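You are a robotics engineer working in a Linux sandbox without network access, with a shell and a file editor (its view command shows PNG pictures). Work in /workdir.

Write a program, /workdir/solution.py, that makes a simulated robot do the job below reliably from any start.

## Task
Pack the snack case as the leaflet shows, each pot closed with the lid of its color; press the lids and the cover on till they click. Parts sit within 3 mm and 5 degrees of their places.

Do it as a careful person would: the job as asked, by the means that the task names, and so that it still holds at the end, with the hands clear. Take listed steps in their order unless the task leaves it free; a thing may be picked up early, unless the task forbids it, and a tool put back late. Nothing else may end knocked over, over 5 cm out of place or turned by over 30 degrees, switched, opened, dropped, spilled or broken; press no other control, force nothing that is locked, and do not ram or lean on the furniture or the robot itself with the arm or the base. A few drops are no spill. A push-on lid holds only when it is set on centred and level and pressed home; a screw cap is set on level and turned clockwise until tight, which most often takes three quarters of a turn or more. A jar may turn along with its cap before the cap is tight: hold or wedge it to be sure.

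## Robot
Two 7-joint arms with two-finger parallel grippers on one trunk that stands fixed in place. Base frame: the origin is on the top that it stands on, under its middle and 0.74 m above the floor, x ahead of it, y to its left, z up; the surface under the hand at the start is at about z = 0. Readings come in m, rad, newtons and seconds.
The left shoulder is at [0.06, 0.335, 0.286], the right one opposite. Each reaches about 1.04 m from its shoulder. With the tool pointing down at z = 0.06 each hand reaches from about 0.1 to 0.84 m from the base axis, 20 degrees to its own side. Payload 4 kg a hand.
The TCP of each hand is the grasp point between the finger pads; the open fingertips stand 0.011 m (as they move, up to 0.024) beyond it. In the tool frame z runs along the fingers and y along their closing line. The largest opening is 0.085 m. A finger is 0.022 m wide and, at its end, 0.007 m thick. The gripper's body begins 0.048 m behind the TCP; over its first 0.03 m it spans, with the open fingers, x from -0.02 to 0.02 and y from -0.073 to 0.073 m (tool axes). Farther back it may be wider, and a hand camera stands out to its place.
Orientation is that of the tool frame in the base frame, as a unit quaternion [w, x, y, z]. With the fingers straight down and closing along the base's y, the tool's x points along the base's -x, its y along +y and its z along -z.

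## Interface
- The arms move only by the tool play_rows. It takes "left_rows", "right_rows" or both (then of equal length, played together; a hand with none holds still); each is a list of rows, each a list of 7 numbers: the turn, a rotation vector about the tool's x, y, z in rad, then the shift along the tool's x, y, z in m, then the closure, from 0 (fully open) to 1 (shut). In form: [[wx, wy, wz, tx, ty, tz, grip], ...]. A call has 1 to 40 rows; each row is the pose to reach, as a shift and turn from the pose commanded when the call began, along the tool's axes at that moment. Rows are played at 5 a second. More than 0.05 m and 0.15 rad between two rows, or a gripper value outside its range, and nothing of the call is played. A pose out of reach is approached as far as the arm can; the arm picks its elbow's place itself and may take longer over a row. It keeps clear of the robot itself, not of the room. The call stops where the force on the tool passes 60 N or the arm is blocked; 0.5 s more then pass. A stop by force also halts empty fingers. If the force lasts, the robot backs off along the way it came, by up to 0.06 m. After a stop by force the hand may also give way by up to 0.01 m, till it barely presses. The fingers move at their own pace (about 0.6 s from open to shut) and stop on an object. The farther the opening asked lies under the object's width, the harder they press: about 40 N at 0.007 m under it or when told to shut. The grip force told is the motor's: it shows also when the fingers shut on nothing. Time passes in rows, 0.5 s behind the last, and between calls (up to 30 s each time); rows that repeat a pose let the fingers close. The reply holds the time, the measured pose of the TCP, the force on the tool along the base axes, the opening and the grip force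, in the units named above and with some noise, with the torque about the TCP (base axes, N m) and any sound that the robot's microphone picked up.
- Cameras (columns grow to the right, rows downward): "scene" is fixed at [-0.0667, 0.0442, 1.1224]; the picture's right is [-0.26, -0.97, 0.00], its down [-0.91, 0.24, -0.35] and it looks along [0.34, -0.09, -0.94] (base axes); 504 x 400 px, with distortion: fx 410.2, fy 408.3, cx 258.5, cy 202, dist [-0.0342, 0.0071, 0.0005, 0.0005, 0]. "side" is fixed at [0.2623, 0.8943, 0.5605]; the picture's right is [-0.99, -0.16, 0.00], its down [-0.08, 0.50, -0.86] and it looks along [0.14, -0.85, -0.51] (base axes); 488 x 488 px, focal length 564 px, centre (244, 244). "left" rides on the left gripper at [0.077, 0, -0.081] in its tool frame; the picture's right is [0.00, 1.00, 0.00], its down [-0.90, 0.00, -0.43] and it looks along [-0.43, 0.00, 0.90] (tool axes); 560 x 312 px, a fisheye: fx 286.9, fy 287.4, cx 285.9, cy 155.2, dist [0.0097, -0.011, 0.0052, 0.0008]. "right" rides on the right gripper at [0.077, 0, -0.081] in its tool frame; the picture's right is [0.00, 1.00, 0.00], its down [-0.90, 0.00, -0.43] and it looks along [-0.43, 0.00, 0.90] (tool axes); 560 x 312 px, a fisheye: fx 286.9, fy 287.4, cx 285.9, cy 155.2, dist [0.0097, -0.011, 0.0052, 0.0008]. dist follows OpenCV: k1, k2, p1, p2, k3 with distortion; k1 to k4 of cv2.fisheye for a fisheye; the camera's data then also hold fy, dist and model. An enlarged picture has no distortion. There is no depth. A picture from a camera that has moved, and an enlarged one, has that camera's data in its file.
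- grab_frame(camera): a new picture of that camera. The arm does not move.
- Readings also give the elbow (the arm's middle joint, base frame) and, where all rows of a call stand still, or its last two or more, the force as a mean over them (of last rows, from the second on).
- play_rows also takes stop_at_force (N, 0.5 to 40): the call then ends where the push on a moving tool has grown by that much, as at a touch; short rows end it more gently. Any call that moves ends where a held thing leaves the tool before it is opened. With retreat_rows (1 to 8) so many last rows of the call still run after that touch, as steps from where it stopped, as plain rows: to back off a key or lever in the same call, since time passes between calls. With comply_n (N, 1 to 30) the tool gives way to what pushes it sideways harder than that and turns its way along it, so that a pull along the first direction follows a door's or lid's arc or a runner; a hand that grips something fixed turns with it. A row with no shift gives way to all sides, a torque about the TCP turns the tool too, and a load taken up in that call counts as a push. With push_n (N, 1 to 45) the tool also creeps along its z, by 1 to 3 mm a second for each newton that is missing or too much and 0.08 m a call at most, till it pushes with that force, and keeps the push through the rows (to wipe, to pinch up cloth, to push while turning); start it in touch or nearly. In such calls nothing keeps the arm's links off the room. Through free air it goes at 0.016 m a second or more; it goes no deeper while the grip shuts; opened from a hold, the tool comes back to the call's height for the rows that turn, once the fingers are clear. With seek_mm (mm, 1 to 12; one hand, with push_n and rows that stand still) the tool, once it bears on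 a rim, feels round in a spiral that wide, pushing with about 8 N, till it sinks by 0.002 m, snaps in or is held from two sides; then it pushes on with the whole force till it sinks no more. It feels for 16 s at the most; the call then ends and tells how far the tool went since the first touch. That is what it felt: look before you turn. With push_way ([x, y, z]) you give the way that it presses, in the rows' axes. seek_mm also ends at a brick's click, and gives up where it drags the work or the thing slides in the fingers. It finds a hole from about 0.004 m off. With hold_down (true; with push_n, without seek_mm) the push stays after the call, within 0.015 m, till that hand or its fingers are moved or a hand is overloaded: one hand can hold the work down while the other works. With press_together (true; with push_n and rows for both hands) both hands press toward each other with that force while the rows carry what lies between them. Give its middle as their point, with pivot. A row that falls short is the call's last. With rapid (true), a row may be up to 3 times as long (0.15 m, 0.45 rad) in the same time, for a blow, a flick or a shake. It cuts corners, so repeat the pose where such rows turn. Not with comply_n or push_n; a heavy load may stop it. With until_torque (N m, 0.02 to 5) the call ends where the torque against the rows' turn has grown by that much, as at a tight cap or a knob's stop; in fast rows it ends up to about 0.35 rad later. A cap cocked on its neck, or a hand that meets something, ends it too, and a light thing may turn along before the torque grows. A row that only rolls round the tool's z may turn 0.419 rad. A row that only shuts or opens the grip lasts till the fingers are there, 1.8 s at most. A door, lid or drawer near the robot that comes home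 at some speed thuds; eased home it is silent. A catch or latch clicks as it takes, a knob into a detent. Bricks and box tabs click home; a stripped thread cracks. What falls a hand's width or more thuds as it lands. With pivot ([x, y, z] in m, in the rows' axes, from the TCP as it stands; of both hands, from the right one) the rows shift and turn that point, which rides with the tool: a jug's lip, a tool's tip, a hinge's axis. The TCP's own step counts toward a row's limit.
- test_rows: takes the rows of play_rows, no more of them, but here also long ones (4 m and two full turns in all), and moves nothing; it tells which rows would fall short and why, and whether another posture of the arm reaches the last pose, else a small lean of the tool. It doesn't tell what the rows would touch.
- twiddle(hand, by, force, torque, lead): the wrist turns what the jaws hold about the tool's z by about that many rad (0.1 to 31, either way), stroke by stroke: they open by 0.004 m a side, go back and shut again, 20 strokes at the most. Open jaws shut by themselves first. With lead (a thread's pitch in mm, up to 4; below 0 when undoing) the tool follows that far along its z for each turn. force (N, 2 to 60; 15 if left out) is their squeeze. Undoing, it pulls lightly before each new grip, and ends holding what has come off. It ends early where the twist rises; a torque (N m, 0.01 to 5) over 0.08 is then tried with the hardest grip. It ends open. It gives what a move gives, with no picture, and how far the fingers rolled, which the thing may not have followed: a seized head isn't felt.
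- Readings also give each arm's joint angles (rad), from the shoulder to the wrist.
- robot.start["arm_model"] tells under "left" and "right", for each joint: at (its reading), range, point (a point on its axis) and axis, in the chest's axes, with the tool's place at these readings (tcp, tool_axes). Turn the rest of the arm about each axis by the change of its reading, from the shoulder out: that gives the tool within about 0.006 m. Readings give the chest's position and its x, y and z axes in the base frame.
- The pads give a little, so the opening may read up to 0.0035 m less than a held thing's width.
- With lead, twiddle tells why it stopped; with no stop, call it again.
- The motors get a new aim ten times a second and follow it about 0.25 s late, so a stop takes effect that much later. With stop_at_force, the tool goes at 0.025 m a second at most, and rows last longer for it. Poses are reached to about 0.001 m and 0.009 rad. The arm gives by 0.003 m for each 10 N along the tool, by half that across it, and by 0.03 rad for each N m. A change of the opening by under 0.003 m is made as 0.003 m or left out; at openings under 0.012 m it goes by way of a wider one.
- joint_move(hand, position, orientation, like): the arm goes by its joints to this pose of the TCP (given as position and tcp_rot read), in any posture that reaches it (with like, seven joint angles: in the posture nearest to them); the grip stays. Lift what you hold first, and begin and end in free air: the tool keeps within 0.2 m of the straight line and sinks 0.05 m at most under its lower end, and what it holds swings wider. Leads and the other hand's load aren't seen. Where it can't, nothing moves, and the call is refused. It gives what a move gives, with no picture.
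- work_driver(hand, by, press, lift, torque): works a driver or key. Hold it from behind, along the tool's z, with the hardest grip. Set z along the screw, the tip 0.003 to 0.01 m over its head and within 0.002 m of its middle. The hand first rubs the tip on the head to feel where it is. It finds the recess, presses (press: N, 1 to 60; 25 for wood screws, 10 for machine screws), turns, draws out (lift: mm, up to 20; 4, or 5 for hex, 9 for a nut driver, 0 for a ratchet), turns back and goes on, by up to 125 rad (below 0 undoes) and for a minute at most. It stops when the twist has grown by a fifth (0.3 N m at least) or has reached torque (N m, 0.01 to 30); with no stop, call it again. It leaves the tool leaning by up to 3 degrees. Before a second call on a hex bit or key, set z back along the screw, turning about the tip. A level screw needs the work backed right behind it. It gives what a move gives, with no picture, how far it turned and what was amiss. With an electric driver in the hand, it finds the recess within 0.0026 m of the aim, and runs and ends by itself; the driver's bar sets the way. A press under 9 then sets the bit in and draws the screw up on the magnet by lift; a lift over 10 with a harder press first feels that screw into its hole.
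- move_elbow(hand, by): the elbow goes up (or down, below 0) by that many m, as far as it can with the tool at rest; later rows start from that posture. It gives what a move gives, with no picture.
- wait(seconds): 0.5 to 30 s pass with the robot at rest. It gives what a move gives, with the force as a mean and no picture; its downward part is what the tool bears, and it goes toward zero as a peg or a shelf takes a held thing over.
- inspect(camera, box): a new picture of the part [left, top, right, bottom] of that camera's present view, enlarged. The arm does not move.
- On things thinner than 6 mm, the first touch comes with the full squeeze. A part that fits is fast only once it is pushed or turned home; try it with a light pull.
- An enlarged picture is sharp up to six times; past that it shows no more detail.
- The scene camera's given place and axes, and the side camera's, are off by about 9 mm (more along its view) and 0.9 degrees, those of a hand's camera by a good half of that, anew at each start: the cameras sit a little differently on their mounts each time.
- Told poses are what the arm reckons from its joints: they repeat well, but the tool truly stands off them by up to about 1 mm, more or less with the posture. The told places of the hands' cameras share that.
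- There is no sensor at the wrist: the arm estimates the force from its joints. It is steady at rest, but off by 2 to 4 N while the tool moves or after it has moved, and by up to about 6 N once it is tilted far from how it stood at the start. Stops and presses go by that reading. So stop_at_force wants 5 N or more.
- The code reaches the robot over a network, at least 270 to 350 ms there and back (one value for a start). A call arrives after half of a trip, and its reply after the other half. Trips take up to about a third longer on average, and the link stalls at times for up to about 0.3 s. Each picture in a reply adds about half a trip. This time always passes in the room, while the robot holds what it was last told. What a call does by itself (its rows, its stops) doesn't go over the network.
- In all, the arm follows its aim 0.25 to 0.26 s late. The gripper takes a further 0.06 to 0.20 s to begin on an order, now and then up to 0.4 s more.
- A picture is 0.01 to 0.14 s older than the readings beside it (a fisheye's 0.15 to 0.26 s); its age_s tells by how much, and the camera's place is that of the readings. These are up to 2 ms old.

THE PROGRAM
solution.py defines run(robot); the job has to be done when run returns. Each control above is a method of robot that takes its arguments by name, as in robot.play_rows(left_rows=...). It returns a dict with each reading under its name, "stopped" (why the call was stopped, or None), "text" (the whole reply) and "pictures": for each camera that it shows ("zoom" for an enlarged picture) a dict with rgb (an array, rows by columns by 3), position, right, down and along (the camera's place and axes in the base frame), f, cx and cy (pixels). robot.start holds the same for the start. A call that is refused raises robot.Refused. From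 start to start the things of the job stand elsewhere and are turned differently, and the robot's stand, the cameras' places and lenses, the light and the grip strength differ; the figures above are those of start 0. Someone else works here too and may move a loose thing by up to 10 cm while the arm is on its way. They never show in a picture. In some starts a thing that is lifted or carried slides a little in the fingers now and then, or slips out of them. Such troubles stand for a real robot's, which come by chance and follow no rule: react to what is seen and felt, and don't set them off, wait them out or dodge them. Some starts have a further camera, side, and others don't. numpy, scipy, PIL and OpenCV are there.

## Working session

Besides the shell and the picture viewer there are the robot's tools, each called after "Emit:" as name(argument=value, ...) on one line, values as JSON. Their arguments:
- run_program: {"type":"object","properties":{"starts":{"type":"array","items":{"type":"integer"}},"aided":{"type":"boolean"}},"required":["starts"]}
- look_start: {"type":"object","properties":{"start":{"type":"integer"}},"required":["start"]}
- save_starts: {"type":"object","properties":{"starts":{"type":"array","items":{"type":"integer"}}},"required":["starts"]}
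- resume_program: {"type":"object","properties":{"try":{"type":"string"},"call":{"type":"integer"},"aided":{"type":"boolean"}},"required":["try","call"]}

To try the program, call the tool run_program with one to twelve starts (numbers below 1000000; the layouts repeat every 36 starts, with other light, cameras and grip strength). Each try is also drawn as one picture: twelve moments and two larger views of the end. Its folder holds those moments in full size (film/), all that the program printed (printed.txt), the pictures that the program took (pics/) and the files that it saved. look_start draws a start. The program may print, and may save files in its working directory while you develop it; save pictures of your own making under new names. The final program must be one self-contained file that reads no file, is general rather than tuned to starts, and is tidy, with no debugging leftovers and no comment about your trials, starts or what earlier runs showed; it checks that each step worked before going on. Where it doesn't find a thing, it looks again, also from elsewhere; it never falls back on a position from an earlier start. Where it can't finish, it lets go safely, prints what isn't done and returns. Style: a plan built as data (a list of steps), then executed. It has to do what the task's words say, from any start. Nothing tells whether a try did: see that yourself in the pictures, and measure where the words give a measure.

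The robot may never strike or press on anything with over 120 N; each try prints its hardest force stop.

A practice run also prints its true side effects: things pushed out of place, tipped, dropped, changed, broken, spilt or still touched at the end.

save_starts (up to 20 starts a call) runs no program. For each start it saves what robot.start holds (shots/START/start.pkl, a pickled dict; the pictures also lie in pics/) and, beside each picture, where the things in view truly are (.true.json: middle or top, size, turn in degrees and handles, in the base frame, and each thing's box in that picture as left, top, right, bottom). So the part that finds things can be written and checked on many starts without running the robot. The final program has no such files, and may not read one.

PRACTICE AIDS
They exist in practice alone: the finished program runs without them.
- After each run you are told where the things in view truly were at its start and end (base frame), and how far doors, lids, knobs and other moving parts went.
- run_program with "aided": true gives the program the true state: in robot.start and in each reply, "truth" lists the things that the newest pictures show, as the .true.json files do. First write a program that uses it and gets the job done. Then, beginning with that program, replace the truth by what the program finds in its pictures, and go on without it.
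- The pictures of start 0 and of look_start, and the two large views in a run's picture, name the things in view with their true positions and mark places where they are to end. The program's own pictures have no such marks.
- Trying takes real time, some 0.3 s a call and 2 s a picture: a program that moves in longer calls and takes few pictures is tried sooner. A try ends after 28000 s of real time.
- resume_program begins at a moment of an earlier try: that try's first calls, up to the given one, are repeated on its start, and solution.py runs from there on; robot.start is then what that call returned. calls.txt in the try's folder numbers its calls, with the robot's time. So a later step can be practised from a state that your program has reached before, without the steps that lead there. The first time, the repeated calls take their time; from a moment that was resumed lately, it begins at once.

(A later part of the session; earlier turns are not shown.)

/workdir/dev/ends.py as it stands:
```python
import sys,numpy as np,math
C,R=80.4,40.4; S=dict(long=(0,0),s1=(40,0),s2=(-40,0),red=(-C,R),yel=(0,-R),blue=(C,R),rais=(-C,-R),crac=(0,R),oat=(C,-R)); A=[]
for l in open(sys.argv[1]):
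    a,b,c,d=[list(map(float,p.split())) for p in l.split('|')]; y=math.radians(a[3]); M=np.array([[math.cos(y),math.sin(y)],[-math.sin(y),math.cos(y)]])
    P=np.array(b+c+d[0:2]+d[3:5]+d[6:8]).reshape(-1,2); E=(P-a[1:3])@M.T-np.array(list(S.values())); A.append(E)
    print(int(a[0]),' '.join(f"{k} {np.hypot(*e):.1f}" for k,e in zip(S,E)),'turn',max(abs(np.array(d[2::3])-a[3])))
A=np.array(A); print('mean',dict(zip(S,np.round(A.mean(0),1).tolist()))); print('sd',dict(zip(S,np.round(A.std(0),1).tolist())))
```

```bash
cd /workdir && cat > dev/ends057.txt <<'E'
158 325 -28 -90 | 325 -28 325 -67 324 13 | 365 53 284 -28 367 -109 | 284 53 -90 366 -26 -90 285 -108 -90
159 327 -117 -88 | 327 -117 329 -157 326 -77 | 363 -35 287 -118 370 -197 | 283 -39 -88 368 -115 -88 290 -200 -87
160 377 -82 -94 | 377 -82 375 -122 381 -43 | 422 -6 337 -80 412 -166 | 343 0 -95 417 -86 -94 331 -160 -94
161 317 -42 -100 | 318 -41 311 -81 324 -2 | 371 30 278 -35 343 -127 | 291 45 -99 357 -48 -100 264 -114 -100
162 382 -182 -88 | 382 -182 383 -223 381 -143 | 419 -101 341 -186 425 -260 | 339 -103 -88 423 -181 -88 344 -264 -88
163 296 -154 -91.5 | 296 -154 295 -194 297 -114 | 339 -74 256 -153 333 -235 | 259 -73 -92 337 -156 -91 254 -234 -91
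164 368 -40 -88 | 369 -40 370 -81 367 -1 | 406 43 328 -42 412 -119 | 325 38 -87 410 -39 -88 331 -122 -88
165 355 -90 -90 | 355 -90 355 -130 355 -50 | 395 -10 315 -90 395 -172 | 314 -9 -90 396 -91 -90 314 -171 -90
166 337 -45 -92 | 337 -45 336 -85 338 -5 | 379 35 296 -44 376 -126 | 299 36 -92 377 -45 -91 295 -124 -92
167 358 -44 -90 | 358 -44 359 -84 358 -4 | 398 37 317 -44 398 -125 | 317 36 -90 399 -44 -90 318 -125 -90
168 321 -48 -89.5 | 321 -48 321 -87 321 -8 | 361 34 280 -47 361 -128 | 280 32 -90 362 -48 -90 282 -129 -89
169 367 -104 -85 | 367 -104 371 -144 364 -64 | 400 -20 327 -108 413 -181 | 319 -27 -85 408 -101 -85 333 -189 -85
E
python3 dev/ends.py dev/ends057.txt; cat runs/057_*/printed.txt; cmp solution.py dev/final_057.py && echo same
python3 - <<'E'
import cv2,glob,numpy as np
ims=[]
for d in sorted(glob.glob('/workdir/runs/057_*')):
    im=cv2.imread(d+'/film.png')[400:600,960:1280]; im=cv2.resize(im[:,30:290],None,fx=1.5,fy=1.5,interpolation=cv2.INTER_CUBIC)
    cv2.putText(im,d[-3:],(4,18),0,0.6,(0,0,255),2); ims.append(im)
cv2.imwrite('/workdir/dev/view/m.png',np.vstack([np.hstack(ims[i:i+4]) for i in (0,4,8)]))
E
```

```text
158 long 0.0 s1 1.0 s2 1.4 red 0.7 yel 0.6 blue 1.7 rais 0.8 crac 2.1 oat 0.6 turn 0.0
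159 long 0.0 s1 0.6 s2 0.4 red 1.6 yel 0.6 blue 1.1 rais 1.2 crac 0.9 oat 1.4 turn 1.0
160 long 0.0 s1 0.8 s2 1.5 red 1.7 yel 0.9 blue 1.0 rais 1.2 crac 1.2 oat 0.6 turn 1.0
161 long 1.4 s1 1.0 s2 0.6 red 0.3 yel 0.8 blue 1.2 rais 0.8 crac 1.0 oat 0.8 turn 1.0
162 long 0.0 s1 1.1 s2 1.1 red 1.0 yel 2.7 blue 1.0 rais 0.2 crac 0.7 oat 0.5 turn 0.0
163 long 0.0 s1 0.0 s2 0.0 red 0.9 yel 0.4 blue 1.4 rais 1.4 crac 1.1 oat 0.8 turn 0.5
164 long 1.0 s1 1.2 s2 1.1 red 1.3 yel 0.7 blue 0.8 rais 1.0 crac 1.7 oat 0.6 turn 1.0
165 long 0.0 s1 0.0 s2 0.0 red 0.6 yel 0.4 blue 1.6 rais 0.8 crac 1.2 oat 0.8 turn 0.0
166 long 0.0 s1 0.4 s2 0.4 red 1.6 yel 0.7 blue 1.6 rais 0.9 crac 1.5 oat 1.2 turn 1.0
167 long 0.0 s1 1.0 s2 0.0 red 0.7 yel 0.6 blue 0.7 rais 0.7 crac 0.6 oat 0.7 turn 0.0
168 long 0.0 s1 1.1 s2 0.3 red 1.3 yel 1.5 blue 1.1 rais 0.1 crac 0.7 oat 0.7 turn 0.5
169 long 0.0 s1 0.5 s2 0.5 red 0.5 yel 0.5 blue 1.3 rais 0.9 crac 0.9 oat 1.6 turn 0.0
mean {'long': [-0.1, 0.2], 's1': [-0.0, 0.3], 's2': [0.1, 0.1], 'red': [-0.3, -0.3], 'yel': [0.3, -0.0], 'blue': [0.1, -0.1], 'rais': [0.2, -0.1], 'crac': [-0.0, 0.5], 'oat': [0.4, 0.3]}
sd {'long': [0.3, 0.3], 's1': [0.6, 0.5], 's2': [0.6, 0.5], 'red': [0.8, 0.6], 'yel': [0.9, 0.5], 'blue': [0.8, 0.9], 'rais': [0.6, 0.6], 'crac': [1.0, 0.5], 'oat': [0.5, 0.6]}
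raisin box: it has shifted
long divider: it has slipped out
long divider: it has slipped out
blue pot: the blue pot is not where it was
oat bite pack: it has slipped out
same
```

View /workdir/dev/view/m.png

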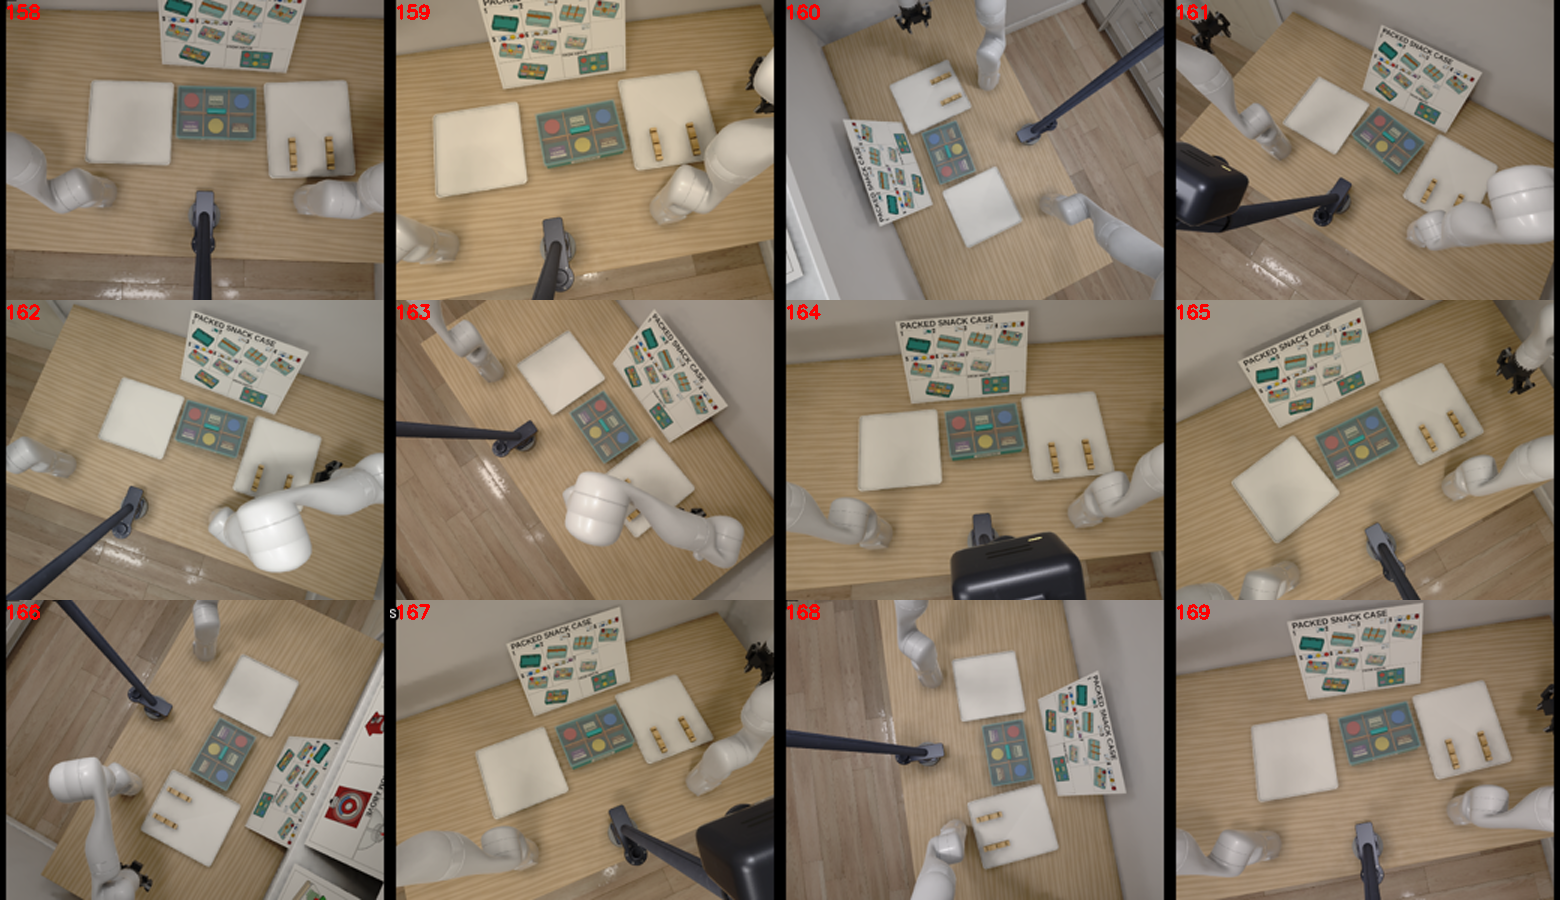

